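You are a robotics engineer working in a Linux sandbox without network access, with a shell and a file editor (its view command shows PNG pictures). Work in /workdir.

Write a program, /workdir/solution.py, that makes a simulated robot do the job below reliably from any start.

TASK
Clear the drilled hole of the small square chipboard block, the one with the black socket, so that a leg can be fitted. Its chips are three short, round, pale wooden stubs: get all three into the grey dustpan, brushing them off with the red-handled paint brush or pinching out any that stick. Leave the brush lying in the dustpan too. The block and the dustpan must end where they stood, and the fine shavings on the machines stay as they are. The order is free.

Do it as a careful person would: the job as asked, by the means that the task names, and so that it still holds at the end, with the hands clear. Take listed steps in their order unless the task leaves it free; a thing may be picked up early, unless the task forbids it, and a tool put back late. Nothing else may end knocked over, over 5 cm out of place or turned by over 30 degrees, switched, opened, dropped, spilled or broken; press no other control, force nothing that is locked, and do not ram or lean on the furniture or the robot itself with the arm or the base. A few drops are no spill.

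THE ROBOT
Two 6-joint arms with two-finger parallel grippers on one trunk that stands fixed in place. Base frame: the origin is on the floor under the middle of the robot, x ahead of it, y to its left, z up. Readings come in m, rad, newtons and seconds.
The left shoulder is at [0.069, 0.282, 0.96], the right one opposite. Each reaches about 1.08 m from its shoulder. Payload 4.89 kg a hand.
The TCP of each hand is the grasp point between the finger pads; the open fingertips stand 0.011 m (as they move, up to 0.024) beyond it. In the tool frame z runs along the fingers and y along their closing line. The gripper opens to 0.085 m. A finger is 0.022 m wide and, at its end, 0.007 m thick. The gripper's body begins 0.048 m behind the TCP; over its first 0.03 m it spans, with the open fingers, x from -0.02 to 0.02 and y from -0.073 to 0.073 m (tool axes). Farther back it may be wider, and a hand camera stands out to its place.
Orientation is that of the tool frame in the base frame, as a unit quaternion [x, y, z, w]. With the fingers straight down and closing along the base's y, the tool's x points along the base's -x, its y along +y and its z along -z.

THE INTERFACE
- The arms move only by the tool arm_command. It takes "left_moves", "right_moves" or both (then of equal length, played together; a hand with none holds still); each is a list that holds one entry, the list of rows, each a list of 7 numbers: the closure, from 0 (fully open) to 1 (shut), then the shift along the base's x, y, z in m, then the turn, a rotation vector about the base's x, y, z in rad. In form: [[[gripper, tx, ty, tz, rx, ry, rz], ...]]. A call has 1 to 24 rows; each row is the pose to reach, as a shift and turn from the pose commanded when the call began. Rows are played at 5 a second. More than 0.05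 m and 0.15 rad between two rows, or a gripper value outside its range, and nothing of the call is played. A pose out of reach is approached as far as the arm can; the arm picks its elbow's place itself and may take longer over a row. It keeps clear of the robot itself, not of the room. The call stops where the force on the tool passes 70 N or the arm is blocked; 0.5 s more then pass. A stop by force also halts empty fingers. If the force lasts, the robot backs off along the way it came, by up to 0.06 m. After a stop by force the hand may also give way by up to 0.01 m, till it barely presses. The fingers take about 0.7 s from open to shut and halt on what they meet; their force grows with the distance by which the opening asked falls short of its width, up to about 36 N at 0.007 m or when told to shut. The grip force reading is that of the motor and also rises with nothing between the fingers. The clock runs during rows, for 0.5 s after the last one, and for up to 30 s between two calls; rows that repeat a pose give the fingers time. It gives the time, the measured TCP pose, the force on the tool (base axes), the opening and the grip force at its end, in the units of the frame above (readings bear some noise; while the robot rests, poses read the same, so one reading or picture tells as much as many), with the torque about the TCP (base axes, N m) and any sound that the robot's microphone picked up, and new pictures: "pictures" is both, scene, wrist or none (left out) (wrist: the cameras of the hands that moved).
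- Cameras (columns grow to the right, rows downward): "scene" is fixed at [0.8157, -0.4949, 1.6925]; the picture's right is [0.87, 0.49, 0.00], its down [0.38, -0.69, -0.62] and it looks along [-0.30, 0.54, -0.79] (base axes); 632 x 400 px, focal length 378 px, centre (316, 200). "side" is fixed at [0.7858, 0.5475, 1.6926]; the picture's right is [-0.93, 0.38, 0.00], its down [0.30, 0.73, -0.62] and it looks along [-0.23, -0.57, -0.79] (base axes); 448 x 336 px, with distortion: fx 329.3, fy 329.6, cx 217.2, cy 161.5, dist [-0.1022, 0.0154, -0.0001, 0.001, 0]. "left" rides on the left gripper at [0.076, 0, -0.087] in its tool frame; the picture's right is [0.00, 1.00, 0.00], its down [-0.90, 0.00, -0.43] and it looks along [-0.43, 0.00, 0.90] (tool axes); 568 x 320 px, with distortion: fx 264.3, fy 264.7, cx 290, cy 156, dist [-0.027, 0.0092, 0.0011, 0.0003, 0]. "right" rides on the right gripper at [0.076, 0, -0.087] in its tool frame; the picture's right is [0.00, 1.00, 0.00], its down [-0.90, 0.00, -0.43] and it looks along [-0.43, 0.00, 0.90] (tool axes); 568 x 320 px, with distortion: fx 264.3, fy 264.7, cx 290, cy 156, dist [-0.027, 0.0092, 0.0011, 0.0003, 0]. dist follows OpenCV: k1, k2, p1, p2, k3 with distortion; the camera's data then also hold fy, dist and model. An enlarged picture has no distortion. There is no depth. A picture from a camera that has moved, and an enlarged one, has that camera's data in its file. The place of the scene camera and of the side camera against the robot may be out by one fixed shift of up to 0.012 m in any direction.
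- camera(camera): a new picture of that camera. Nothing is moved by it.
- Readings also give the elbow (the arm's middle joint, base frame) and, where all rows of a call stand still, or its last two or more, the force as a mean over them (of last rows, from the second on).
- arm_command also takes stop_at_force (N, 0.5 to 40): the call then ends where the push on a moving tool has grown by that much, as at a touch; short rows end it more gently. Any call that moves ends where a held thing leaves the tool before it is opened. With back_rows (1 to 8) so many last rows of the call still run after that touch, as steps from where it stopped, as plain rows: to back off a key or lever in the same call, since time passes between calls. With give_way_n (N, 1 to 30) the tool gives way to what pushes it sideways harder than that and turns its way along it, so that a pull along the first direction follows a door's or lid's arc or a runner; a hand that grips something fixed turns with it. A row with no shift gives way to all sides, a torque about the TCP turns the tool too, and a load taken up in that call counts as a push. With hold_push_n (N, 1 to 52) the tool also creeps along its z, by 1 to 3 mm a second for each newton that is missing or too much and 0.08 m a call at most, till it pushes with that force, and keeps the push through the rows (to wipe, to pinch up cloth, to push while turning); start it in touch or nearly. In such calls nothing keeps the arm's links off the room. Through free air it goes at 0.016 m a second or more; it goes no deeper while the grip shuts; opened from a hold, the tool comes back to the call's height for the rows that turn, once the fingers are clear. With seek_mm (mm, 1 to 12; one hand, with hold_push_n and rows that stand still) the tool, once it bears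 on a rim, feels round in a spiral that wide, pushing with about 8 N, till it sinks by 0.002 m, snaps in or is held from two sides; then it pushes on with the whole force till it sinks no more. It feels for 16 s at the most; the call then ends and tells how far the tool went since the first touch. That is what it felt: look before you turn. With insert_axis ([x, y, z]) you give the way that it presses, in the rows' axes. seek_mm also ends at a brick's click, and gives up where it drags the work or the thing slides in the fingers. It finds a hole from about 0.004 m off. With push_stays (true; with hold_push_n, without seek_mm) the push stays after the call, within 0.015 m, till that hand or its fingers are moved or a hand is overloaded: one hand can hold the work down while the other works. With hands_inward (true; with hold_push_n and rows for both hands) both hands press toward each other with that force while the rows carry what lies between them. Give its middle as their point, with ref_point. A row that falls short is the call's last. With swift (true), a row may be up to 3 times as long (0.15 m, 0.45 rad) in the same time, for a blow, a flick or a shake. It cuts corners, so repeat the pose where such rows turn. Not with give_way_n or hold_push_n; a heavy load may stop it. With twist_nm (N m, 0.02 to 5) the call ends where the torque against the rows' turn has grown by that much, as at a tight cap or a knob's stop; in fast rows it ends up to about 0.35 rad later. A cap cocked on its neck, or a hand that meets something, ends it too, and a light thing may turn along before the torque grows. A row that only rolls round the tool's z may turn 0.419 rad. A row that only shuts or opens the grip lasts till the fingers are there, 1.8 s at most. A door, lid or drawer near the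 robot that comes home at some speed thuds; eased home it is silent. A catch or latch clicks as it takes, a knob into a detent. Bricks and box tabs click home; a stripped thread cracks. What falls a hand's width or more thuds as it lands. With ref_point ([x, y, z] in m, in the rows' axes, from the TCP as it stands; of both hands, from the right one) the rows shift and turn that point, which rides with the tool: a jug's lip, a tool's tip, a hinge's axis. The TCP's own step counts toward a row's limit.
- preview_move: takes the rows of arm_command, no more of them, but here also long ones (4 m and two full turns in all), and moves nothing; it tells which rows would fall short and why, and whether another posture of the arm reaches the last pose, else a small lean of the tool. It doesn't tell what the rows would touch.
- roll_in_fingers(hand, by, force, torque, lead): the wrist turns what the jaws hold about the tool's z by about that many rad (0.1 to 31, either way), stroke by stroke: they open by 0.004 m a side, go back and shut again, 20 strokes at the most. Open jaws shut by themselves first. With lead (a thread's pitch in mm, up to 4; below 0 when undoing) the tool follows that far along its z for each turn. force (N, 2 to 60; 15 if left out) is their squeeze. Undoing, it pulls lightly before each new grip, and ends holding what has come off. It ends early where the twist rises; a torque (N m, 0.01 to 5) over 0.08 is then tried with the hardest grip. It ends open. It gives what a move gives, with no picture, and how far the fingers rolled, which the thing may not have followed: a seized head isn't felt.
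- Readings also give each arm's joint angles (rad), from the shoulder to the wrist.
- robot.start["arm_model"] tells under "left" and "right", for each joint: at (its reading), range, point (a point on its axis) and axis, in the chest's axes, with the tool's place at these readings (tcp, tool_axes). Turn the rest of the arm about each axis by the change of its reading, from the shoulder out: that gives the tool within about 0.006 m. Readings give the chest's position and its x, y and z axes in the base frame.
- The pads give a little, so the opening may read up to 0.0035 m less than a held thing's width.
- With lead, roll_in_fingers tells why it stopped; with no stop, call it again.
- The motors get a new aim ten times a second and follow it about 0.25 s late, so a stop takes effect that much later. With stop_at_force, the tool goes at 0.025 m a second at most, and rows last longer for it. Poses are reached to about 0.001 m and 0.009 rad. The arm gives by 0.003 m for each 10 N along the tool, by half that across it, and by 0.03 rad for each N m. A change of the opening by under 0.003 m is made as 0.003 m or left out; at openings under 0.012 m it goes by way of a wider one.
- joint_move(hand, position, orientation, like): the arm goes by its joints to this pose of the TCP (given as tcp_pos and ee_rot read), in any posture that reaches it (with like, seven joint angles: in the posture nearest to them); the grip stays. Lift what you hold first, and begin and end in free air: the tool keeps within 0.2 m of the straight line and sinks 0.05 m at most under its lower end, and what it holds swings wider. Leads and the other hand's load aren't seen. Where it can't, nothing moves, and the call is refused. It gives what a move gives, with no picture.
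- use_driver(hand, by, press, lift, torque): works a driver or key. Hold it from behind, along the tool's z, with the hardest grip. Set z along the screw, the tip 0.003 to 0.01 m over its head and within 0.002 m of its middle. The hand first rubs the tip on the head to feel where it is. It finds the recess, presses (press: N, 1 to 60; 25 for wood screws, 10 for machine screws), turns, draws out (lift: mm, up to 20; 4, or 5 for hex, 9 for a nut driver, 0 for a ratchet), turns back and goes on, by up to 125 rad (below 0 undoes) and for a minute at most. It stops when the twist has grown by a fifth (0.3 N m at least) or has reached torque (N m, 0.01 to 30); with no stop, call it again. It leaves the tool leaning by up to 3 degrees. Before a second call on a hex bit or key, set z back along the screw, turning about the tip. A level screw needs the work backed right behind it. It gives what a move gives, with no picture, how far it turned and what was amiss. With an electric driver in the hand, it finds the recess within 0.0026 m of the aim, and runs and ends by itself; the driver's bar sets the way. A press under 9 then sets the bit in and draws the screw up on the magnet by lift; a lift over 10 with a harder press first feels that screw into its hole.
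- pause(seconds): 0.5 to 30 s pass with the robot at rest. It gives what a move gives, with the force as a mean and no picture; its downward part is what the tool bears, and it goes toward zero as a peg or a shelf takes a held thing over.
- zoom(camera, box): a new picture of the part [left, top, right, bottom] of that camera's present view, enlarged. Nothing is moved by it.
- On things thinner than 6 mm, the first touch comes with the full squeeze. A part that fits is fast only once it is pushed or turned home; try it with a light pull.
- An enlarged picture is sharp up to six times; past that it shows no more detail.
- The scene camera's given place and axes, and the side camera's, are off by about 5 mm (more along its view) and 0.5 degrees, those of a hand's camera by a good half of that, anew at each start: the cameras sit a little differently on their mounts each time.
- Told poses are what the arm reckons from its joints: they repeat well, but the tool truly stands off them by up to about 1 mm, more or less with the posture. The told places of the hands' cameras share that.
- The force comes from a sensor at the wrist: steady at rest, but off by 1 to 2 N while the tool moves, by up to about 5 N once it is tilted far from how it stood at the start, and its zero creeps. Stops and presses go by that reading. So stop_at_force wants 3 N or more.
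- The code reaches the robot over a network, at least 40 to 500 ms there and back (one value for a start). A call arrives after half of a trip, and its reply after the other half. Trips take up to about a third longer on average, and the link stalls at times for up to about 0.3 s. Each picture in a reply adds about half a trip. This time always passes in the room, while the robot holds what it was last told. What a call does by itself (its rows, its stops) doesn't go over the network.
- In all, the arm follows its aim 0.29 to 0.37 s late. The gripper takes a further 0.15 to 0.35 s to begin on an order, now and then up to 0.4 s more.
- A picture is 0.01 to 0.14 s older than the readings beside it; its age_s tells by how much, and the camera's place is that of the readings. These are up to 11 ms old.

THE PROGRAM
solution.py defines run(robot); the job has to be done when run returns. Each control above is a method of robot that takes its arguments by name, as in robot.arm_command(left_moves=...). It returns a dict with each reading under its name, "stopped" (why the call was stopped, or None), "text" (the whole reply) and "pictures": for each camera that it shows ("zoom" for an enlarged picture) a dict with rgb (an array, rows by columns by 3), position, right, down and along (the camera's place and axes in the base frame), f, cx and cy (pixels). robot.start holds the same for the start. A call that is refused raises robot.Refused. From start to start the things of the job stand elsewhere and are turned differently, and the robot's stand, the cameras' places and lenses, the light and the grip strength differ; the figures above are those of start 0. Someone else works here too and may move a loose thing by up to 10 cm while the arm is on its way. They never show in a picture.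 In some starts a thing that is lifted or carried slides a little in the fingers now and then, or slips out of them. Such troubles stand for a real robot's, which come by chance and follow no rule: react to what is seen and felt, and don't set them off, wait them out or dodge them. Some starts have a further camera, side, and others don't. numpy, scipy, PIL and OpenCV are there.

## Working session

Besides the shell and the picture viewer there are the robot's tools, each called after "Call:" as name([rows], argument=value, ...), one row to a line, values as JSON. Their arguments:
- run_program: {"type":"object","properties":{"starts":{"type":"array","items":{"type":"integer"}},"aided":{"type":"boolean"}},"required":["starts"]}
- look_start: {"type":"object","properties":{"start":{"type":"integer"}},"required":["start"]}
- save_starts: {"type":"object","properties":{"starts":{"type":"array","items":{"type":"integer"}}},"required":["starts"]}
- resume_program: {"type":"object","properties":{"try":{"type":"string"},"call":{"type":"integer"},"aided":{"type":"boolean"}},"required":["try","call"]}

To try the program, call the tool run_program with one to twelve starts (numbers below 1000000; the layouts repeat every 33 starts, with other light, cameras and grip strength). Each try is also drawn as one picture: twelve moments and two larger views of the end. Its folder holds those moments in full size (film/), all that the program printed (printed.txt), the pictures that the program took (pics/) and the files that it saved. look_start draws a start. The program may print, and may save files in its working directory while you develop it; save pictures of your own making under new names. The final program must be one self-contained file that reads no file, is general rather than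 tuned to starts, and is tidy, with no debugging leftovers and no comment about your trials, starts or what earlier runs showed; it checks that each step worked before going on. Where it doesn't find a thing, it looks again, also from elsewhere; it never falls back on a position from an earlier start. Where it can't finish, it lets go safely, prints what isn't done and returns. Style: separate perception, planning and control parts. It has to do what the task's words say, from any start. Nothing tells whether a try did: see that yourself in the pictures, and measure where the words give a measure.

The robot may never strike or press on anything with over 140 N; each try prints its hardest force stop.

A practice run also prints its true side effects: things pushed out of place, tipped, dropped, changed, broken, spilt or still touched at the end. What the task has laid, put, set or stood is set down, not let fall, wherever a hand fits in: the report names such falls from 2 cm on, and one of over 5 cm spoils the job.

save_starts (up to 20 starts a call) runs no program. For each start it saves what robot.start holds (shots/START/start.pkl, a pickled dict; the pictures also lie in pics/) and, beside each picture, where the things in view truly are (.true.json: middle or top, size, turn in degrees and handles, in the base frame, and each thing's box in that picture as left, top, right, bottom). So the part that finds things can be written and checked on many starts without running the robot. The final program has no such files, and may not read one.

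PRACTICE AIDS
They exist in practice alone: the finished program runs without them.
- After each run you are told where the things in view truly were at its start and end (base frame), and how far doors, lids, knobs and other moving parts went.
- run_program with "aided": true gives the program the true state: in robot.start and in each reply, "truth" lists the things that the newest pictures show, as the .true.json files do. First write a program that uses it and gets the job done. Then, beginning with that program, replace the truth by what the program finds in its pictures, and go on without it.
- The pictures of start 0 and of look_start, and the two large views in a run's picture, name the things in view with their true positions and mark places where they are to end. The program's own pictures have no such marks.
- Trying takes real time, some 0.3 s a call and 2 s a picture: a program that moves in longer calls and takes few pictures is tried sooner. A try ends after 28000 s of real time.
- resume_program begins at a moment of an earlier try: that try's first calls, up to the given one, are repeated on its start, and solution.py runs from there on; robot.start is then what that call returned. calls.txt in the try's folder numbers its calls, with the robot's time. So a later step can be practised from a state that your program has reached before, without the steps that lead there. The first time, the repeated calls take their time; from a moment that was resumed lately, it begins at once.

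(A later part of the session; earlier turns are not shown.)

View /workdir/pics/a.png

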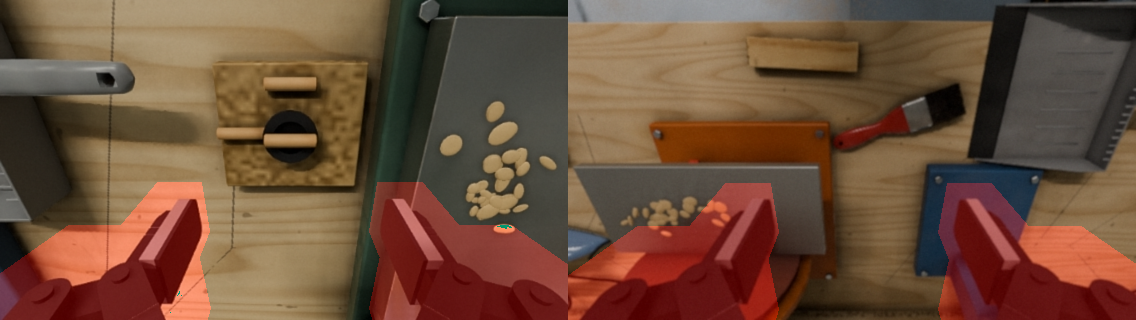

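```bash
cd /workdir && ls -la . src dev && cat src/a_base.py
```

```text
.:
total 48
drwxr-xr-x  8 agent agent 4096 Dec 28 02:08 .
drwxr-xr-x 22 root  root  4096 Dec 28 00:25 ..
drwxr-xr-x  2 agent agent 4096 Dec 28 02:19 dev
drwxr-xr-x  2 agent agent 4096 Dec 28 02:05 pics
drwxr-xr-x 27 agent agent 4096 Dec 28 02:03 runs
drwxr-xr-x 42 agent agent 4096 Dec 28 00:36 shots
-rw-r--r--  1 agent agent 4161 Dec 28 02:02 solution.py
drwxr-xr-x  2 agent agent 4096 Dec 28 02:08 src
drwxr-xr-x  3 agent agent 4096 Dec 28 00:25 start0
-rw-r--r--  1 agent agent  626 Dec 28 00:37 summ.py
-rw-r--r--  1 agent agent  966 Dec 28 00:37 summ2.py

dev:
total 108
drwxr-xr-x 2 agent agent 4096 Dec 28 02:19 .
drwxr-xr-x 8 agent agent 4096 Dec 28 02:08 ..
-rw-r--r-- 1 agent agent 3154 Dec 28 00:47 base.py
-rw-r--r-- 1 agent agent 3240 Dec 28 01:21 base2.py
-rw-r--r-- 1 agent agent 5009 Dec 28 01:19 cam0.py
-rw-r--r-- 1 agent agent 1463 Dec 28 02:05 col.py
-rw-r--r-- 1 agent agent  747 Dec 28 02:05 col2.py
-rw-r--r-- 1 agent agent 2164 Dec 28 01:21 exp1.py
-rw-r--r-- 1 agent agent 1644 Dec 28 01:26 exp2.py
-rw-r--r-- 1 agent agent 2319 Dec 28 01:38 exp3.py
-rw-r--r-- 1 agent agent 1189 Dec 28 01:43 exp4.py
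-rw-r--r-- 1 agent agent  921 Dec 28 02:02 exp5.py
-rw-r--r-- 1 agent agent 1439 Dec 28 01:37 kin.py
-rw-r--r-- 1 agent agent  722 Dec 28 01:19 m1.py
-rw-r--r-- 1 agent agent 1397 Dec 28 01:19 m2.py
-rw-r--r-- 1 agent agent 1458 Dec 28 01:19 m3.py
-rw-r--r-- 1 agent agent  194 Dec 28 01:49 mk.sh
-rw-r--r-- 1 agent agent  676 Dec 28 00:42 mont.py
-rw-r--r-- 1 agent agent 1001 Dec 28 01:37 reach.py
-rw-r--r-- 1 agent agent 1305 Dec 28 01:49 strk.py
-rw-r--r-- 1 agent agent 2354 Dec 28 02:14 t1.py
-rw-r--r-- 1 agent agent  648 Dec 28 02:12 t2.py
-rw-r--r-- 1 agent agent 1417 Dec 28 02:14 t3.py
-rw-r--r-- 1 agent agent 1195 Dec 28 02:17 t4.py
-rw-r--r-- 1 agent agent 1029 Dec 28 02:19 t5.py
-rw-r--r-- 1 agent agent  456 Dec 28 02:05 vm.py

src:
total 40
drwxr-xr-x 2 agent agent  4096 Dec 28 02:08 .
drwxr-xr-x 8 agent agent  4096 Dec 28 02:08 ..
-rw-r--r-- 1 agent agent  8801 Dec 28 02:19 a_base.py
-rw-r--r-- 1 agent agent 18042 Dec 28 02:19 b_see.py
"""Clear three wooden stubs off the socket block into the dustpan and leave the brush in it too.

The right hand lays the brush in the dustpan. The left hand slides the pan round until its lip
meets the block, takes the brush and sweeps the stubs in, lays the brush down, pinches out any
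stub that is left, and slides the pan back.
"""
import copy
import itertools
from collections import namedtuple
from dataclasses import dataclass, field, replace

import cv2
import numpy as np
from scipy.optimize import least_squares, minimize
from scipy.spatial.transform import Rotation

# --------------------------------------------------------------------------------------------
# Sizes of the things, in m, each in its own frame with z from the surface that it stands on
# --------------------------------------------------------------------------------------------

BLOCK_HALF, BLOCK_TOP = (0.055, 0.06), 0.018
SOCKET_RADIUS, SOCKET_TOP = 0.021, 0.034
STUB_COUNT, STUB_HALF, STUB_RADIUS = 3, 0.02, 0.005

# The pan's x runs from the lip to the end of the handle.
PAN_LIP, PAN_STRIP, PAN_BACK, PAN_END = -0.1715, -0.127, 0.042, 0.1715
PAN_HALF, PAN_FLOOR, PAN_WALL = 0.1215, 0.005, 0.06
PAN_HANDLE_HALF, PAN_HANDLE_Z = 0.0108, 0.049

# The brush's x runs from the end of the handle to the tip; the profile holds (x, half width).
BRUSH_HALF, BRUSH_THICK, BRUSH_FERRULE, BRUSH_BRISTLES = 0.11, 0.016, 0.018, 0.056
BRUSH_PROFILE = np.array([(-0.11, 0.003), (-0.105, 0.009), (-0.095, 0.0135), (-0.08, 0.015),
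                          (-0.06, 0.0135), (-0.045, 0.011), (-0.03, 0.01), (-0.02, 0.012),
                          (-0.01, 0.017), (0, 0.021), (0.018, 0.0245), (0.11, 0.0255)])

JAW_OPEN = 0.085
UP = np.array([0., 0., 1.])


class Trouble(Exception):
    """A step could not be done."""


# --------------------------------------------------------------------------------------------
# Geometry
# --------------------------------------------------------------------------------------------

def wrap(angle):
    return (angle + np.pi) % (2 * np.pi) - np.pi


def heading(angle):
    return np.array([np.cos(angle), np.sin(angle), 0.])


def lattice(*axes):
    """All points with one coordinate from each of the axes."""
    return np.stack(np.meshgrid(*axes, indexing='ij'), -1).reshape(-1, len(axes)).astype(float)


def spread(low, high, step):
    """The middles of equal cells, each about a step long, that fill low..high."""
    count = max(1, round((high - low) / step))
    return low + (high - low) * (np.arange(count) + 0.5) / count


@dataclass(frozen=True)
class Pose:
    pos: np.ndarray
    rot: Rotation

    @staticmethod
    def level(pos, yaw, pitch=0.):
        """A frame whose x heads along yaw and dips by pitch."""
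        return Pose(np.array(pos, float), Rotation.from_euler('ZY', [yaw, pitch]))

    @property
    def axis(self):
        return self.rot.apply([1., 0., 0.])

    @property
    def yaw(self):
        side = self.rot.apply([0., 1., 0.])
        return np.arctan2(-side[0], side[1])

    @property
    def pitch(self):
        return np.arctan2(-self.axis[2], self.axis @ heading(self.yaw))

    def at(self, local):
        return self.pos + self.rot.apply(np.array(local, float))

    def local(self, points):
        return self.rot.inv().apply(np.asarray(points) - self.pos)

    def shifted(self, shift):
        return replace(self, pos=self.pos + shift)

    def inverse(self):
        return Pose(self.local(np.zeros(3)), self.rot.inv())

    def __mul__(self, other):
        return Pose(self.at(other.pos), self.rot * other.rot)

    def near(self, other, distance, angle):
        return (np.linalg.norm(self.pos - other.pos) < distance
                and (self.rot * other.rot.inv()).magnitude() < angle)


def tool_pose(pos, yaw, lean=0., toward=0.):
    """The tool pointing down with its camera looking along yaw, then leaned to point toward a heading."""
    swing = Rotation.from_rotvec(lean * heading(toward - np.pi / 2))
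    return Pose(np.array(pos, float), swing * Rotation.from_euler('ZY', [yaw, np.pi]))


def fingertip_reach(opening):
    """How far the fingertips, which swing on levers, stand beyond the TCP."""
    def lever(width):
        return np.sqrt(0.057 ** 2 - (width / 2 - 0.0065) ** 2)
    return 0.011 + lever(opening) - lever(JAW_OPEN)


def brush_half_width(x):
    return np.interp(x, *BRUSH_PROFILE.T)


@dataclass(frozen=True)
class Solid:
    """A box between two corners in a frame, with its upright edges grown by a rounding."""
    frame: Pose
    low: tuple
    high: tuple
    rounding: float = 0.

    def distance(self, points):
        local = self.frame.local(points)
        out = np.maximum(self.low - local, local - self.high)
        flat = np.hypot(*np.maximum(out[:, :2], 0).T) + np.minimum(out[:, :2].max(axis=1), 0) - self.rounding
        up = out[:, 2]
        return np.hypot(np.maximum(flat, 0), np.maximum(up, 0)) + np.minimum(np.maximum(flat, up), 0)


def clearance(balls, solids):
    """The least gap between balls, given as rows of x, y, z and radius, and solids."""
    return min(((solid.distance(balls[:, :3]) - balls[:, 3]).min() for solid in solids), default=np.inf)


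def balls(points, radius=0.):
    return np.c_[points, np.full(len(points), radius)]


PRESS_BOXES = [((0, -0.1, 0), (0.25, 0.1, 0.032)), ((0.1, -0.03, 0), (0.25, 0.03, 0.3)),
               ((0.095, -0.07, 0.13), (0.25, 0.045, 0.31)), ((0.11, -0.07, 0.3), (0.19, -0.04, 0.44)),
               ((0.055, -0.078, 0.42), (0.135, -0.032, 0.57))]
SANDER_BOXES = [((0, -0.15, 0), (0.35, 0.15, 0.022)), ((0.04, -0.1, 0), (0.35, 0.1, 0.15)),
                ((0.003, -0.152, 0.14), (0.15, 0.152, 0.162)), ((0.145, -0.135, 0), (0.35, 0.135, 0.29))]
BORER_BOXES = [((0, 0, 0), (0.45, 0.5, 0.028)), ((0.02, 0.02, 0), (0.45, 0.48, 0.07)),
               ((0.29, 0, 0), (0.45, 0.5, 0.16)), ((0.22, 0.16, 0), (0.45, 0.34, 0.6)),
               ((0.09, 0.15, 0.5), (0.45, 0.2, 0.66))]
PAN_BOXES = [((0.03, -0.118, 0), (PAN_BACK + 0.004, 0.118, PAN_WALL + 0.004)),
             ((PAN_BACK, -PAN_HANDLE_HALF, 0.04), (PAN_END, PAN_HANDLE_HALF, 0.06))] + [
    ((x, min(0.113 * side, 0.123 * side), 0), (PAN_BACK, max(0.113 * side, 0.123 * side), top))
    for x, top in ((-0.16, 0.017), (-0.12, 0.032), (-0.08, 0.047), (-0.04, 0.062)) for side in (-1, 1)]


@dataclass
class Bench:
    """What is known of the bench and of the things on it."""
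    level: float = None
    edge: Pose = None
    block: Pose = None
    pan: Pose = None
    brush: Pose = None
    stubs: list = field(default_factory=list)
    machines: list = field(default_factory=list)

    def support(self, points):
        """The height over the bench of what a small thing would rest on at each point; NaN off the bench."""
        height = np.where(self.edge.local(points)[:, 0] > 0, 0, np.nan)
        if self.pan is not None:
            height[in_pan(self.pan, points, 0, PAN_LIP)] = PAN_FLOOR
        on_block = np.abs(self.block.local(points)[:, :2])
        height[(on_block < BLOCK_HALF).all(axis=1)] = BLOCK_TOP
        height[np.hypot(*on_block.T) < SOCKET_RADIUS] = SOCKET_TOP
        return height

    def solids(self, but=()):
        """Everything that a hand has to keep clear of, but for the things given."""
        parts = [(self.block, (-BLOCK_HALF[0], -BLOCK_HALF[1], 0), (*BLOCK_HALF, BLOCK_TOP)),
                 (self.block, (0, 0, 0), (0, 0, SOCKET_TOP), SOCKET_RADIUS),
                 (self.brush, (-BRUSH_HALF, -0.015, 0), (0, 0.015, BRUSH_THICK)),
                 (self.brush, (-0.01, -0.0255, 0), (BRUSH_HALF, 0.0255, BRUSH_THICK))]
        parts += [(self.pan, *box) for box in PAN_BOXES]
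        stub_size = np.array([STUB_HALF, STUB_RADIUS, STUB_RADIUS])
        parts += [(stub, -stub_size, stub_size) for stub in self.stubs]
        return self.machines + [Solid(*part) for part in parts
                                if part[0] is not None and not any(part[0] is thing for thing in but)]

    def stray_stubs(self):
        """The stubs that do not lie well inside the pan, behind its sloping lip."""
        return [stub for stub in self.stubs if not in_pan(self.pan, stub.pos[None], 0.022, PAN_STRIP + 0.005)[0]
                or stub.pos[2] > self.level + 0.04]

    def brush_in_pan(self):
        return (self.brush is not None and abs(self.brush.pitch) < 0.2
                and in_pan(self.pan, self.brush.pos[None], 0.03, PAN_STRIP)[0]
                and in_pan(self.pan, self.brush.at([(-0.1, 0, 0), (0.1, 0, 0)]), 0, PAN_LIP).all())


def in_pan(pan, points, margin, front):
    """Which points lie over the pan's floor behind a front line, with a margin to that line and the sides."""
    x, y = pan.local(points)[:, :2].T
    return (front + margin < x) & (x < PAN_BACK) & (np.abs(y) < PAN_HALF - margin)
```

```bash
cd /workdir && cat src/b_see.py
```

```text
# --------------------------------------------------------------------------------------------
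# Perception
# --------------------------------------------------------------------------------------------

Match = namedtuple('Match', 'score pose')


def best_match(matches):
    return max(matches, key=lambda match: match.score)


def ramp(value, low, high):
    return np.clip((value - low) / (high - low), 0, 1)


def colour_maps(rgb):
    """How much each pixel is (+1) or is not (-1) of each colour, judged against the bench's wood."""
    log = np.log(cv2.GaussianBlur(rgb.astype(np.float32), (0, 0), 0.7) + 4)
    red, yellow, light = log[..., 0] - log[..., 1], log[..., 1] - log[..., 2], log[..., 1]
    wood = (0.08 < red) & (red < 0.35) & (0.2 < yellow) & (yellow < 0.55) & (light > 4)
    level = [np.median(c[wood]) for c in (red, yellow, light)] if wood.sum() > 3000 else (0.19, 0.36, 4.7)
    red, yellow, light = red - level[0], yellow - level[1], np.exp(light - level[2])
    maps = {
        'wood': ramp(yellow, -0.22, -0.1) * ramp(red, 0.3, 0.2),
        'grey': ramp(yellow, -0.08, -0.24) * ramp(abs(red + 0.17), 0.24, 0.14),
        'black': ramp(light, 0.62, 0.22) * ramp(yellow, 0.2, -0.05) * ramp(abs(red + 0.15), 0.45, 0.3),
        'brown': ramp(yellow, 0.08, 0.26) * ramp(red, 0.4, 0.3),
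        'red': ramp(red, 0.2, 0.6) * ramp(yellow - red, 0.3, -0.1),
        'blue': ramp(red, -0.25, -0.5) * ramp(yellow, -0.3, -0.5),
        'green': ramp(red, -0.3, -0.5) * ramp(yellow, -0.35, -0.2),
        'orange': ramp(yellow, 0.4, 0.9) * ramp(red, 0.25, 0.4) * ramp(yellow - red, -0.1, 0.3),
        'peach': ramp(red - 0.33 * yellow, 0.02, 0.045) * ramp(red, 0.4, 0.25) * ramp(light, 0.25, 0.6),
    }
    return {name: (2 * value - 1).astype(np.float32) for name, value in maps.items()}


class View:
    """A hand camera's picture with its geometry; `free` marks the pixels that the hand leaves clear."""

    def __init__(self, picture, tool, opening, mount):
        self.rgb = picture['rgb']
        axes = np.array([picture['right'], picture['down'], picture['along']])
        self.told = Pose(np.array(picture['position'], float), Rotation.from_matrix(axes.T))
        self.focal = np.array([picture['f'], picture.get('fy', picture['f'])])
        self.centre = np.array([picture['cx'], picture['cy']]) - 0.5
        self.lens = np.array(picture.get('dist', np.zeros(5)), float)
        self.set_mount(mount)
        self.maps = colour_maps(self.rgb)
        self.free = np.ones(self.rgb.shape[:2], np.float32)
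        inner, tip = opening / 2, fingertip_reach(opening)
        for side in (-1, 1):
            finger = lattice((-0.014, 0.014), (inner - 0.003, inner + 0.017), (tip + 0.003, tip - 0.04))
            knuckle = np.vstack([lattice((-0.02, 0.02), (inner - 0.012, inner + 0.028), (tip - 0.033, -0.06)),
                                 lattice((-0.02, 0.02), [0.078], [-0.06])])
            for part in (finger, knuckle):
                self.hide(tool.at(part * (1, side, 1)))

    def set_mount(self, mount):
        """Correct the told place of the camera by a shift and a turn in its own axes."""
        self.pos = self.told.at(mount[:3])
        self.axes = (self.told.rot * Rotation.from_rotvec(mount[3:])).as_matrix()

    def hide(self, points):
        cv2.fillConvexPoly(self.free, cv2.convexHull(self.project(points).astype(np.int32)), 0)

    def without(self, points):
        """A copy of this view with the outline of these points hidden."""
        other = copy.copy(self)
        other.free = self.free.copy()
        other.hide(points)
        return other

    def project(self, points):
        seen = (points - self.pos) @ self.axes
        x, y = np.moveaxis(seen[..., :2] / np.maximum(seen[..., 2:], 1e-3), -1, 0)
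        k1, k2, p1, p2, k3 = self.lens
        r2 = np.minimum(x * x + y * y, 3)
        gain = 1 + r2 * (k1 + r2 * (k2 + r2 * k3))
        bent = np.stack([x * gain + 2 * p1 * x * y + p2 * (r2 + 2 * x * x),
                         y * gain + 2 * p2 * x * y + p1 * (r2 + 2 * y * y)], -1)
        return np.clip(bent * self.focal + self.centre, -1e4, 1e4).astype(np.float32)

    def on_level(self, pixels, z):
        """Where the rays through these pixels meet the level z."""
        flat = (np.asarray(pixels, float) - self.centre) / self.focal
        flat = cv2.undistortPoints(flat.reshape(-1, 1, 2), np.eye(3), self.lens)[:, 0]
        rays = np.c_[flat, np.ones(len(flat))] @ self.axes.T
        return self.pos + rays * ((z - self.pos[2]) / rays[:, 2])[:, None]

    def read(self, colour, points):
        """The colour at these points, and 1 where they can be seen, else 0."""
        pixels = self.project(points if points.ndim == 3 else points[None])
        value, seen = (cv2.remap(image, pixels, None, cv2.INTER_LINEAR).reshape(points.shape[:-1])
                       for image in (self.maps[colour], self.free))
        return value * seen, seen


def blend(readings):
    """The mean of the views' readings at each point over those that show it; 0 where none does."""
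    values, seen = np.sum(list(readings), axis=0)
    return values / np.maximum(seen, 1)


def level_grid(centre, reach, step, z):
    """A square of points on the level z, as rows (x) by columns (y)."""
    offsets = np.arange(-round(reach / step), round(reach / step) + 1) * step
    return lattice(centre[0] + offsets, centre[1] + offsets, [z]).reshape(len(offsets), -1, 3)


class Shape:
    """What a thing looks like: level patches that are (weight > 0) or are not (< 0) of a colour."""

    def __init__(self, step, least_score, patches):
        self.step, self.least_score = step, least_score
        self.size = max(np.hypot(*points[:, :2].T).max() for _, _, points in patches)
        total = sum(abs(weight) for _, weight, _ in patches)
        layers = {}
        for colour, weight, points in patches:
            weights = np.full(len(points), weight / total / len(points))
            layers.setdefault((colour, points[0, 2]), []).append(np.c_[points, weights])
        self.layers = {key: np.vstack(parts) for key, parts in layers.items()}

    def placed(self, points, pose, view):
        return pose.at(points)

    def score(self, views, pose):
        """How well the views show the thing at this pose, from -1 to 1."""
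        return sum(layer[:, 3] @ blend(view.read(colour, self.placed(layer[:, :3], pose, view)) for view in views)
                   for (colour, _), layer in self.layers.items())

    def search(self, views, centre, reach, yaws, allowed=None):
        """The best pose on a coarse grid about the centre, on the centre's level."""
        rim = int(self.size / self.step) + 2
        grid = level_grid(centre, reach + rim * self.step, self.step, centre[2])
        images = {(colour, z): blend(view.read(colour, grid + z * UP) for view in views) for colour, z in self.layers}
        places = grid[rim:-rim, rim:-rim].reshape(-1, 3)
        barred = 0 if allowed is None else 2 * ~allowed(places)
        best = (-np.inf, None)
        for yaw in yaws:
            scores = -barred
            for key, layer in self.layers.items():
                template = np.zeros((2 * rim + 1, 2 * rim + 1), np.float32)
                cells = np.rint(Rotation.from_euler('z', yaw).apply(layer[:, :3])[:, :2] / self.step).astype(int)
                np.add.at(template, tuple(cells.T + rim), layer[:, 3])
                scores = scores + cv2.matchTemplate(images[key], template, cv2.TM_CCORR).ravel()
            if scores.max() > best[0]:
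                best = (scores.max(), Pose.level(places[scores.argmax()], yaw))
        return best[1]

    def refine(self, views, pose, freedom=3):
        """Climb to the best (score, pose) over x, y, yaw and, with more freedom, z and pitch."""
        start = np.array([*pose.pos[:2], pose.yaw, pose.pos[2], pose.pitch])
        scale = self.step * np.array([1, 1, 1 / self.size, 1, 1 / self.size])

        def moved(steps):
            x, y, yaw, z, pitch = start + scale * np.pad(steps, (0, 5 - freedom))
            return Pose.level((x, y, z), yaw, pitch)

        steps = np.zeros(freedom)
        for _ in range(2):
            simplex = steps + np.vstack([np.zeros(freedom), np.eye(freedom)])
            result = minimize(lambda s: -self.score(views, moved(s)), steps, method='Nelder-Mead',
                              options={'initial_simplex': simplex, 'xatol': 0.05, 'fatol': 1e-3})
            steps = result.x
        return Match(-result.fun, moved(steps))

    def match(self, views, centre, reach, yaws, allowed=None):
        return self.refine(views, self.search(views, centre, reach, yaws, allowed))

    def find(self, views, centre, reach, yaws):
        """The thing's pose on the centre's level, or None."""
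        score, pose = self.match(views, centre, reach, yaws)
        return pose if score > self.least_score else None


class Rod(Shape):
    """A round thing, which shows the same outline to every view."""

    def placed(self, points, pose, view):
        across = np.cross(pose.axis, pose.pos - view.pos)
        return pose.pos + points[:, :2] @ np.array([pose.axis, across / np.linalg.norm(across)])


def patch(x, y, z, step=0.002, mirrored=False):
    points = lattice(spread(*x, step), spread(*y, step), [z])
    return np.vstack([points, points * (1, -1, 1)]) if mirrored else points


def ring(inner, outer, z):
    points = patch((-outer, outer), (-outer, outer), z, 0.0015)
    radius = np.hypot(points[:, 0], points[:, 1])
    return points[(inner <= radius) & (radius <= outer)]


def border(half, inner, outer, z):
    """The band between two offsets of a rectangle's outline."""
    points = patch((-half[0] - outer, half[0] + outer), (-half[1] - outer, half[1] + outer), z)
    return points[(np.abs(points[:, :2]) - half).max(axis=1) >= inner]


def brush_band(x, inner, outer):
    """The band between two offsets of the brush's outline, in its middle plane."""
    points = patch(x, (-0.04, 0.04), BRUSH_THICK / 2)
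    offset = np.abs(points[:, 1]) - brush_half_width(points[:, 0])
    offset = np.maximum(offset, np.abs(points[:, 0]) - BRUSH_HALF)
    return points[(inner <= offset) & (offset <= outer)]


BLOCK = Shape(0.003, 0.45, [
    ('black', 1, ring(0, SOCKET_RADIUS, SOCKET_TOP)),
    ('brown', -1, ring(0, SOCKET_RADIUS, SOCKET_TOP)),
    ('brown', 2, ring(SOCKET_RADIUS, 0.04, SOCKET_TOP)),
    ('brown', 3, border(BLOCK_HALF, -0.01, 0, BLOCK_TOP)),
    ('brown', 1, border(BLOCK_HALF, -0.01, 0, 0)),
    ('brown', -3, border(BLOCK_HALF, 0, 0.01, BLOCK_TOP)),
    ('wood', 2, border(BLOCK_HALF, 0, 0.01, BLOCK_TOP)),
])
PAN = Shape(0.004, 0.55, [
    ('black', 3, patch((PAN_LIP, PAN_STRIP), (-0.118, 0.118), 0.003, 0.004)),
    ('black', -1, patch((PAN_LIP - 0.016, PAN_LIP), (-0.118, 0.118), 0.003, 0.004)),
    ('black', -1, patch((PAN_STRIP, PAN_STRIP + 0.016), (-0.09, 0.09), 0.003, 0.004)),
    ('grey', 1, patch((PAN_STRIP, 0), (-0.11, 0.11), 0.003, 0.008)),
    ('grey', 1, patch((0.06, PAN_END), (-PAN_HANDLE_HALF, PAN_HANDLE_HALF), PAN_HANDLE_Z, 0.003)),
    ('grey', -1, patch((0.08, PAN_END), (PAN_HANDLE_HALF, 0.022), PAN_HANDLE_Z, 0.003, mirrored=True)),
])
BRUSH = Shape(0.003, 0.55, [
    ('red', 4, brush_band((-BRUSH_HALF, BRUSH_FERRULE), -1, 0)),
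    ('red', -2, brush_band((-BRUSH_HALF - 0.008, BRUSH_FERRULE), 0, 0.008)),
    ('red', -1, brush_band((BRUSH_FERRULE, BRUSH_FERRULE + 0.02), -1, 0)),
    ('black', 1, brush_band((BRUSH_BRISTLES, BRUSH_HALF), -1, 0)),
    ('black', -0.5, brush_band((BRUSH_BRISTLES, BRUSH_HALF + 0.008), 0, 0.008)),
])
STUB = Rod(0.002, 0.4, [
    ('peach', 4, patch((-STUB_HALF, STUB_HALF), (-STUB_RADIUS, STUB_RADIUS), 0)),
    ('peach', -3, patch((-STUB_HALF, STUB_HALF), (STUB_RADIUS, 0.011), 0, mirrored=True)),
    ('peach', -0.5, patch((STUB_HALF, 0.026), (-STUB_RADIUS, STUB_RADIUS), 0)),
    ('peach', -0.5, patch((-0.026, -STUB_HALF), (-STUB_RADIUS, STUB_RADIUS), 0)),
])
# A machine's frame lies under its base's front edge: at the middle, for the borer at the corner.
PRESS = Shape(0.005, 0.45, [
    ('blue', 2, patch((0, 0.16), (-0.1, 0.1), 0.03, 0.005)),
    ('blue', 1, patch((0, 0.16), (-0.1, 0.1), 0, 0.005)),
    ('blue', -1, patch((-0.03, 0), (-0.1, 0.1), 0, 0.005)),
    ('blue', -0.5, patch((0, 0.16), (0.11, 0.13), 0.015, 0.005, mirrored=True)),
])
SANDER = Shape(0.005, 0.55, [
    ('orange', 2, patch((0, 0.04), (-0.15, 0.15), 0.02, 0.005)),
    ('orange', 1, patch((0, 0.04), (-0.15, 0.15), 0, 0.005)),
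    ('wood', 2, patch((-0.03, 0), (-0.15, 0.15), 0, 0.005)),
    ('wood', 1, patch((0, 0.04), (0.155, 0.175), 0.01, 0.005, mirrored=True)),
])
BORER = Shape(0.004, 0.45, [
    ('green', 2, patch((0, 0.2), (0, 0.02), 0.02, 0.004)),
    ('wood', 2, patch((0, 0.2), (-0.02, 0), 0.01, 0.004)),
    ('green', 1, patch((0, 0.016), (0, 0.1), 0.02, 0.004)),
    ('wood', 1, patch((-0.02, 0), (0, 0.1), 0.01, 0.004)),
])
BENCH_EDGE = Shape(0.004, 0.6, [
    ('wood', 1, patch((0, 0.03), (-0.06, 0.06), 0, 0.004)),
    ('wood', -1, patch((-0.03, 0), (-0.06, 0.06), 0, 0.004)),
])


ANY_YAW = np.radians(np.arange(0, 360, 6))
HALF_TURN = np.radians(np.arange(0, 180, 10))
NEARLY_SQUARE = np.radians(np.arange(-9, 10, 3))


def find_block_at_any_level(view):
    """The block's rough pose from one view, its distance judged by its size."""
    found = best_match(BLOCK.match([view], view.on_level([view.centre], z)[0], 0.35, HALF_TURN)
                       for z in view.pos[2] - np.arange(0.2, 0.6, 0.025))
    return found.pose if found.score > BLOCK.least_score else None


def find_brush(views, bench, centre, reach):
    """The brush's pose: flat on what lies under it, unless two views agree better on another."""
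    found = BRUSH.match(views, np.r_[centre[:2], bench.level], reach, ANY_YAW)
    height = np.nan_to_num(bench.support(found.pose.pos[None])[0])
    found = BRUSH.refine(views, found.pose.shifted(height * UP))
    if len(views) > 1:
        propped = best_match(BRUSH.refine(views, Pose.level(found.pose.pos + z * UP, found.pose.yaw), 5)
                             for z in (0, 0.02))
        found = propped if propped.score > found.score + 0.03 else found
    return found.pose if found.score > BRUSH.least_score else None


def find_stubs(views, bench, centre, reach):
    """The stubs' poses, the clearest first; each one found is blotted out of the views."""
    stubs = []
    for _ in range(STUB_COUNT):
        found = best_match(STUB.match(views, np.r_[centre[:2], bench.level + height + STUB_RADIUS], reach, HALF_TURN,
                                      lambda places, height=height: bench.support(places) == height)
                           for height in (0, PAN_FLOOR, BLOCK_TOP, SOCKET_TOP))
        if sum(view.read('peach', found.pose.pos[None])[1][0] for view in views) > 1.5:
            propped = best_match(STUB.refine(views, Pose.level(found.pose.pos, found.pose.yaw, pitch), 5)
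                                 for pitch in (0, -0.5, 0.5, -1.1, 1.1))
            found = propped if propped.score > found.score + 0.08 else found
        if found.score < STUB.least_score:
            break
        stubs.append(found.pose)
        outline = found.pose.at(lattice((-STUB_HALF, STUB_HALF), (-STUB_RADIUS, STUB_RADIUS), (-0.003, 0.003)))
        views = [view.without(outline) for view in views]
    return stubs


def matching_spots(views, centre, reach, z, allowed):
    """Spots of wood grain on the level z that two views share, as (view, view, z, pixel, pixel)."""
    step, size, slack = 0.001, 12, 12
    wide = size + slack
    grid = level_grid(centre, reach + wide * step, step, z)
    flats = []
    for view in views:
        pixels = view.project(grid)
        light = np.log(cv2.remap(view.rgb.mean(axis=2).astype(np.float32), pixels, None, cv2.INTER_LINEAR) + 5)
        texture = cv2.GaussianBlur(light, (0, 0), 1) - cv2.GaussianBlur(light, (0, 0), 4)
        wood = (view.read('wood', grid)[0] > 0).astype(np.float32)
        flats.append((texture, cv2.blur(wood, (2 * size + 1,) * 2) > 0.97, pixels))
    spots, cells = [], range(wide, len(grid) - wide, size)
    for (a, b), i, j in itertools.product(itertools.combinations(range(len(views)), 2), cells, cells):
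        if not (flats[a][1][i, j] and flats[b][1][i, j] and allowed(grid[i, j])):
            continue
        fit = cv2.matchTemplate(flats[b][0][i - wide:i + wide + 1, j - wide:j + wide + 1],
                                flats[a][0][i - size:i + size + 1, j - size:j + size + 1], cv2.TM_CCOEFF_NORMED)
        u, v = np.unravel_index(fit.argmax(), fit.shape)
        if fit[u, v] < 0.65 or min(u, v) == 0 or max(u, v) == 2 * slack:
            continue
        before, after = fit[[u - 1, u], [v, v - 1]], fit[[u + 1, u], [v, v + 1]]
        bend = 2 * fit[u, v] - before - after
        if bend.min() > 0.03:
            shift = (np.array([u, v]) - slack + (after - before) / (2 * bend)) * step
            spots.append((a, b, z, *flats[a][2][i, j], *views[b].project(grid[i, j] + np.r_[shift, 0])))
    return spots


def fit_mount(views, spots, known_level):
    """The camera's error on its mount, and that of the levels, under which the views agree on the spots."""
    spots = np.array(spots)

    def misfit(guess):
        gaps = np.zeros((len(spots), 2))
        for index, view in enumerate(views):
            view.set_mount(guess[:6])
            for column, pixels, sign in ((0, slice(3, 5), 1), (1, slice(5, 7), -1)):
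                own = spots[:, column] == index
                if own.any():
                    gaps[own] += sign * view.on_level(spots[own, pixels], spots[own, 2] + guess[6])[:, :2]
        return np.r_[gaps.ravel() / 0.0007, guess[:3] / 0.003, guess[3:6] / 0.006, guess[6] / 0.02]

    guess, count = np.zeros(7), 6 if known_level else 7
    for loss in ('soft_l1', 'cauchy'):
        guess[:count] = least_squares(lambda g: misfit(np.pad(g, (0, 7 - count))), guess[:count],
                                      loss=loss, x_scale=1e-3).x
    misfit(guess)
    return guess[:6], guess[6]
```

```bash
cd /workdir && cat dev/kin.py dev/base2.py dev/exp3.py
```

```text
import numpy as np
from scipy.spatial.transform import Rotation as Rot
def rodr(a,t):
    K=np.array([[0,-a[2],a[1]],[a[2],0,-a[0]],[-a[1],a[0],0]]); return np.eye(3)+np.sin(t)*K+(1-np.cos(t))*K@K
class Chain:
    def __init__(s,start,side):
        m=start['arm_model'][side]; o=np.array(start['chest position']); A=np.array(start['chest axes'])
        s.keep=[i for i,a in enumerate(m['axis']) if np.any(a)]
        s.at=np.array(m['at'])[s.keep]; s.range=np.array(m['range'])[s.keep]
        s.points=o+np.array(m['point'])[s.keep]@A; ax=np.array(m['axis'])[s.keep]@A; s.axes=ax/np.linalg.norm(ax,axis=1)[:,None]
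        s.tcp=o+np.array(m['tcp'])@A; s.rot=Rot.from_matrix((np.array(m['tool_axes'])@A).T).as_matrix()
    def fk(s,q):
        R=np.eye(3); t=np.zeros(3); P=[];X=[]
        for p,a,d in zip(s.points,s.axes,q-s.at):
            P.append(R@p+t); X.append(R@a); r=rodr(a,d); t=t+R@(p-r@p); R=R@r
        return np.array(P),np.array(X),R@s.tcp+t,R@s.rot
    def ik(s,pos,rot,q=None):
        q=np.array(s.at if q is None else q,float); M=rot.as_matrix()
        for _ in range(60):
            P,X,p,R=s.fk(q); e=np.r_[pos-p,0.3*Rot.from_matrix(M@R.T).as_rotvec()]
            if np.linalg.norm(e)<2e-4: return q
            J=np.c_[np.cross(X,p-P),0.3*X].T; d=J.T@np.linalg.solve(J@J.T+1e-4*np.eye(6),e)
            q=q+d*min(1,0.35/abs(d).max()); q[5]=(q[5]+np.pi)%(2*np.pi)-np.pi; q[2]=max(q[2],0.05)
        return None
import numpy as np, pickle, cv2
from scipy.spatial.transform import Rotation as Rot
DOWN = Rot.from_quat([0,1,0,0]); UP=np.array([0,0,1.])
def wrap(a): return (a+np.pi)%(2*np.pi)-np.pi
def hd(a): return np.array([np.cos(a),np.sin(a),0.])
def tip_reach(width):
    lever=lambda w: np.sqrt(0.057**2-(w/2-0.0065)**2)
    return 0.011+lever(width)-lever(0.085)
def tool(yaw,lean=0.,toward=None):
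    t=yaw if toward is None else toward
    return Rot.from_rotvec(lean*hd(t-np.pi/2))*Rot.from_euler('z',yaw)*DOWN
def split(r):
    z=r.apply(UP); ax=np.cross(-UP,z); n=np.linalg.norm(ax); sw=ax/max(n,1e-9)*np.arctan2(n,-z[2])
    x=(Rot.from_rotvec(-sw)*r).apply([-1,0,0]); return np.r_[sw[:2],np.arctan2(x[1],x[0])]
def join(a): return Rot.from_rotvec([a[0],a[1],0])*Rot.from_euler('z',a[2])*DOWN
class Arm:
    def __init__(s,c,side):
        s.c=c; s.side=side; s.grip=0. if s.width>0.08 else 1.; s.base=np.array([0.06,0.42 if side=='left' else -0.42])
    pos=property(lambda s:np.array(s.c.last[s.side+'_tcp_pos'])); rot=property(lambda s:Rot.from_quat(s.c.last[s.side+'_ee_rot']))
    width=property(lambda s:s.c.last[s.side+'_width']); force=property(lambda s:np.array(s.c.last[s.side+'_ft_force']))
    def ang(s,p,r):
        a=split(r); d=p[:2]-s.base; az=np.arctan2(d[1],d[0])+(0.17 if s.side=='left' else -0.17); a[2]=az+wrap(a[2]-az); return a
    def path(s,way,step=0.04,rstep=0.12,**kw):
        P=[]; p0,a0=s.pos,s.ang(s.pos,s.rot)
        for p,r in way:
            p=np.array(p,float); a=s.ang(p,r); n=int(max(1,np.ceil(np.linalg.norm(p-p0)/step),np.ceil(np.linalg.norm(a-a0)/rstep)))
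            P+=[(p0+(p-p0)*k/n,join(a0+(a-a0)*k/n)) for k in range(1,n+1)]; p0,a0=p,a
        while P:
            ch,P=P[:24],P[24:]; p0,r0=s.pos,s.rot
            rows=[[float(x) for x in(s.grip,*(p-p0),*(r*r0.inv()).as_rotvec())] for p,r in ch]
            rep=s.c.last=s.c.robot.arm_command(**{s.side+'_moves':[rows]},**kw)
            if rep['stopped']: print('STOP',s.side,rep['stopped'][:90],s.pos,s.force); return False
            e=np.linalg.norm(s.pos-ch[-1][0]); er=(s.rot*ch[-1][1].inv()).magnitude()
            if e>0.004 or er>0.03: print('short',s.side,np.round(ch[-1][0],4),s.pos,round(er,3),s.force,rep[s.side+'_joint angles']); return False
        return True
    def go(s,p=None,r=None,**kw): return s.path([(s.pos if p is None else p,s.rot if r is None else r)],**kw)
    def jaws(s,w):
        s.grip=float(np.clip(1-w/0.085,0,1)); s.c.last=s.c.robot.arm_command(**{s.side+'_moves':[[[s.grip,0,0,0,0,0,0]]]})
class Ctx:
    def __init__(s,robot):
        s.robot=robot; s.last=robot.start; s.L=Arm(s,'left'); s.R=Arm(s,'right'); s.T={}; s.note(robot.start.get('truth'))
    def note(s,tr):
        new={}
        for t in tr or []:
            if 'centre' in t: new.setdefault(t['name'].split()[-1],[]).append(t)
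        s.T.update(new)
    def pic(s,cam):
        r=s.robot.camera(camera=cam); s.note(r.get('truth')); return r['pictures'][cam]
    def get(s,n): t=s.T[n][0]; return np.array(t['centre']),np.radians(t['yaw'])
    def show(s,tag,names=('dowel','block','dustpan','brush')):
        print(tag,'|'.join(f"{n[:3]} {t['centre']} {t.get('yaw'):.0f}/{t.get('tilt')}" for n in names for t in s.T.get(n,[])))
def brush_grasp(c,b,floor,s,lean,flip):
    r=tool(b+(np.pi if flip else 0),lean,b); z=r.apply(UP)
    tip=c+s*hd(b); tip[2]=floor+0.002+0.011*np.sin(abs(lean)); tip+=hd(b)*0.005*np.sin(lean)
    return tip-z*tip_reach(0.03),r
def pan_grip(P,phi):
    return P+0.072*hd(phi)+[0,0,0.945-P[2]],tool(phi+np.pi)
def pan_path(P0,phi0,P1,phi1,C):
    way=[]
    for t in np.linspace(0,np.pi,27):
        a=phi0+(phi1-phi0)*t/np.pi; way.append(pan_grip(C+0.062*hd(a),a))
    return way+[pan_grip(P1,phi1)]
def stage(c):
    L,R=c.L,c.R
    c.pic('scene'); B,_=c.get('block'); P,phi=c.get('dustpan'); phi+=np.pi
    for k in range(2):
        bc,b=c.get('brush'); p,r=brush_grasp(bc,b,0.9,-0.03,0,False); R.go(p+[0,0,0.06],r); c.pic('right')
    R.jaws(0.05); R.go(p,r); R.jaws(0); R.go(p+[0,0,0.08])
    tc=P-0.07*hd(phi)-0.005*hd(phi+np.pi/2); p,r=brush_grasp(tc,phi+np.pi/4,0.905,-0.03,0,False)
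    R.go(p+[0,0,0.075],r); R.go(p,r,stop_at_force=4); R.jaws(0.05); R.go(p+[0,0,0.1]); R.go([0.5,-0.2,1.15],tool(0)); c.pic('scene'); c.show('staged')
    p,r=pan_grip(P,phi); L.go(p+[0,0,0.1],r); L.jaws(0.055); L.go(p); L.jaws(0)
    P1=np.array([P[0]-0.003,B[1]-0.06-0.1715-0.002,P[2]]); C=np.array([B[0]-0.1,B[1]-0.25,P[2]])
    L.path(pan_path(P,phi,P1,1.5*np.pi,C),step=0.015,rstep=0.125); print(L.force); L.jaws(0.055); L.go(L.pos+[0,0,0.1]); c.pic('scene'); c.show('turned')

def run(robot):
    c=Ctx(robot); L,R=c.L,c.R
    stage(c)
    bc,b=c.get('brush'); p,r=brush_grasp(bc,b,0.905,-0.035,np.radians(45),True)
    L.go(p+[0,0,0.1],r); c.pic('left'); L.jaws(0.05); L.go(p+[0,0,0.02]); L.go(p,stop_at_force=4); L.jaws(0); print(L.width); c.pic('left'); c.show('gripped')
    bc,b=c.get('brush')
    Rb=Rot.from_euler('z',b); tipT=L.rot.inv().apply(bc+0.11*hd(b)-L.pos); RT=L.rot.inv()*Rb; print(tipT.tolist(),RT.as_quat().tolist())
    L.go(p+[0,0,0.05]); 
    def blade(tip,face,pitch=np.radians(90)):
        r=Rot.from_euler('z',np.radians(face))*Rot.from_euler('y',pitch)*RT.inv(); return np.array(tip)-r.apply(tipT),r
    B,_=c.get('block'); B[2]=0
    L.path([blade(B+[-0.02,-0.18,0.97],315,t) for t in np.linspace(0,np.pi/2,9)][1:])
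    L.path([blade(B+[-0.02,-0.18+0.12*k,0.97],315-225*k) for k in np.linspace(0,1,16)][1:])
    c.pic('left'); c.pic('scene'); c.show('up')
    print(c.last['left_joint angles'])
```

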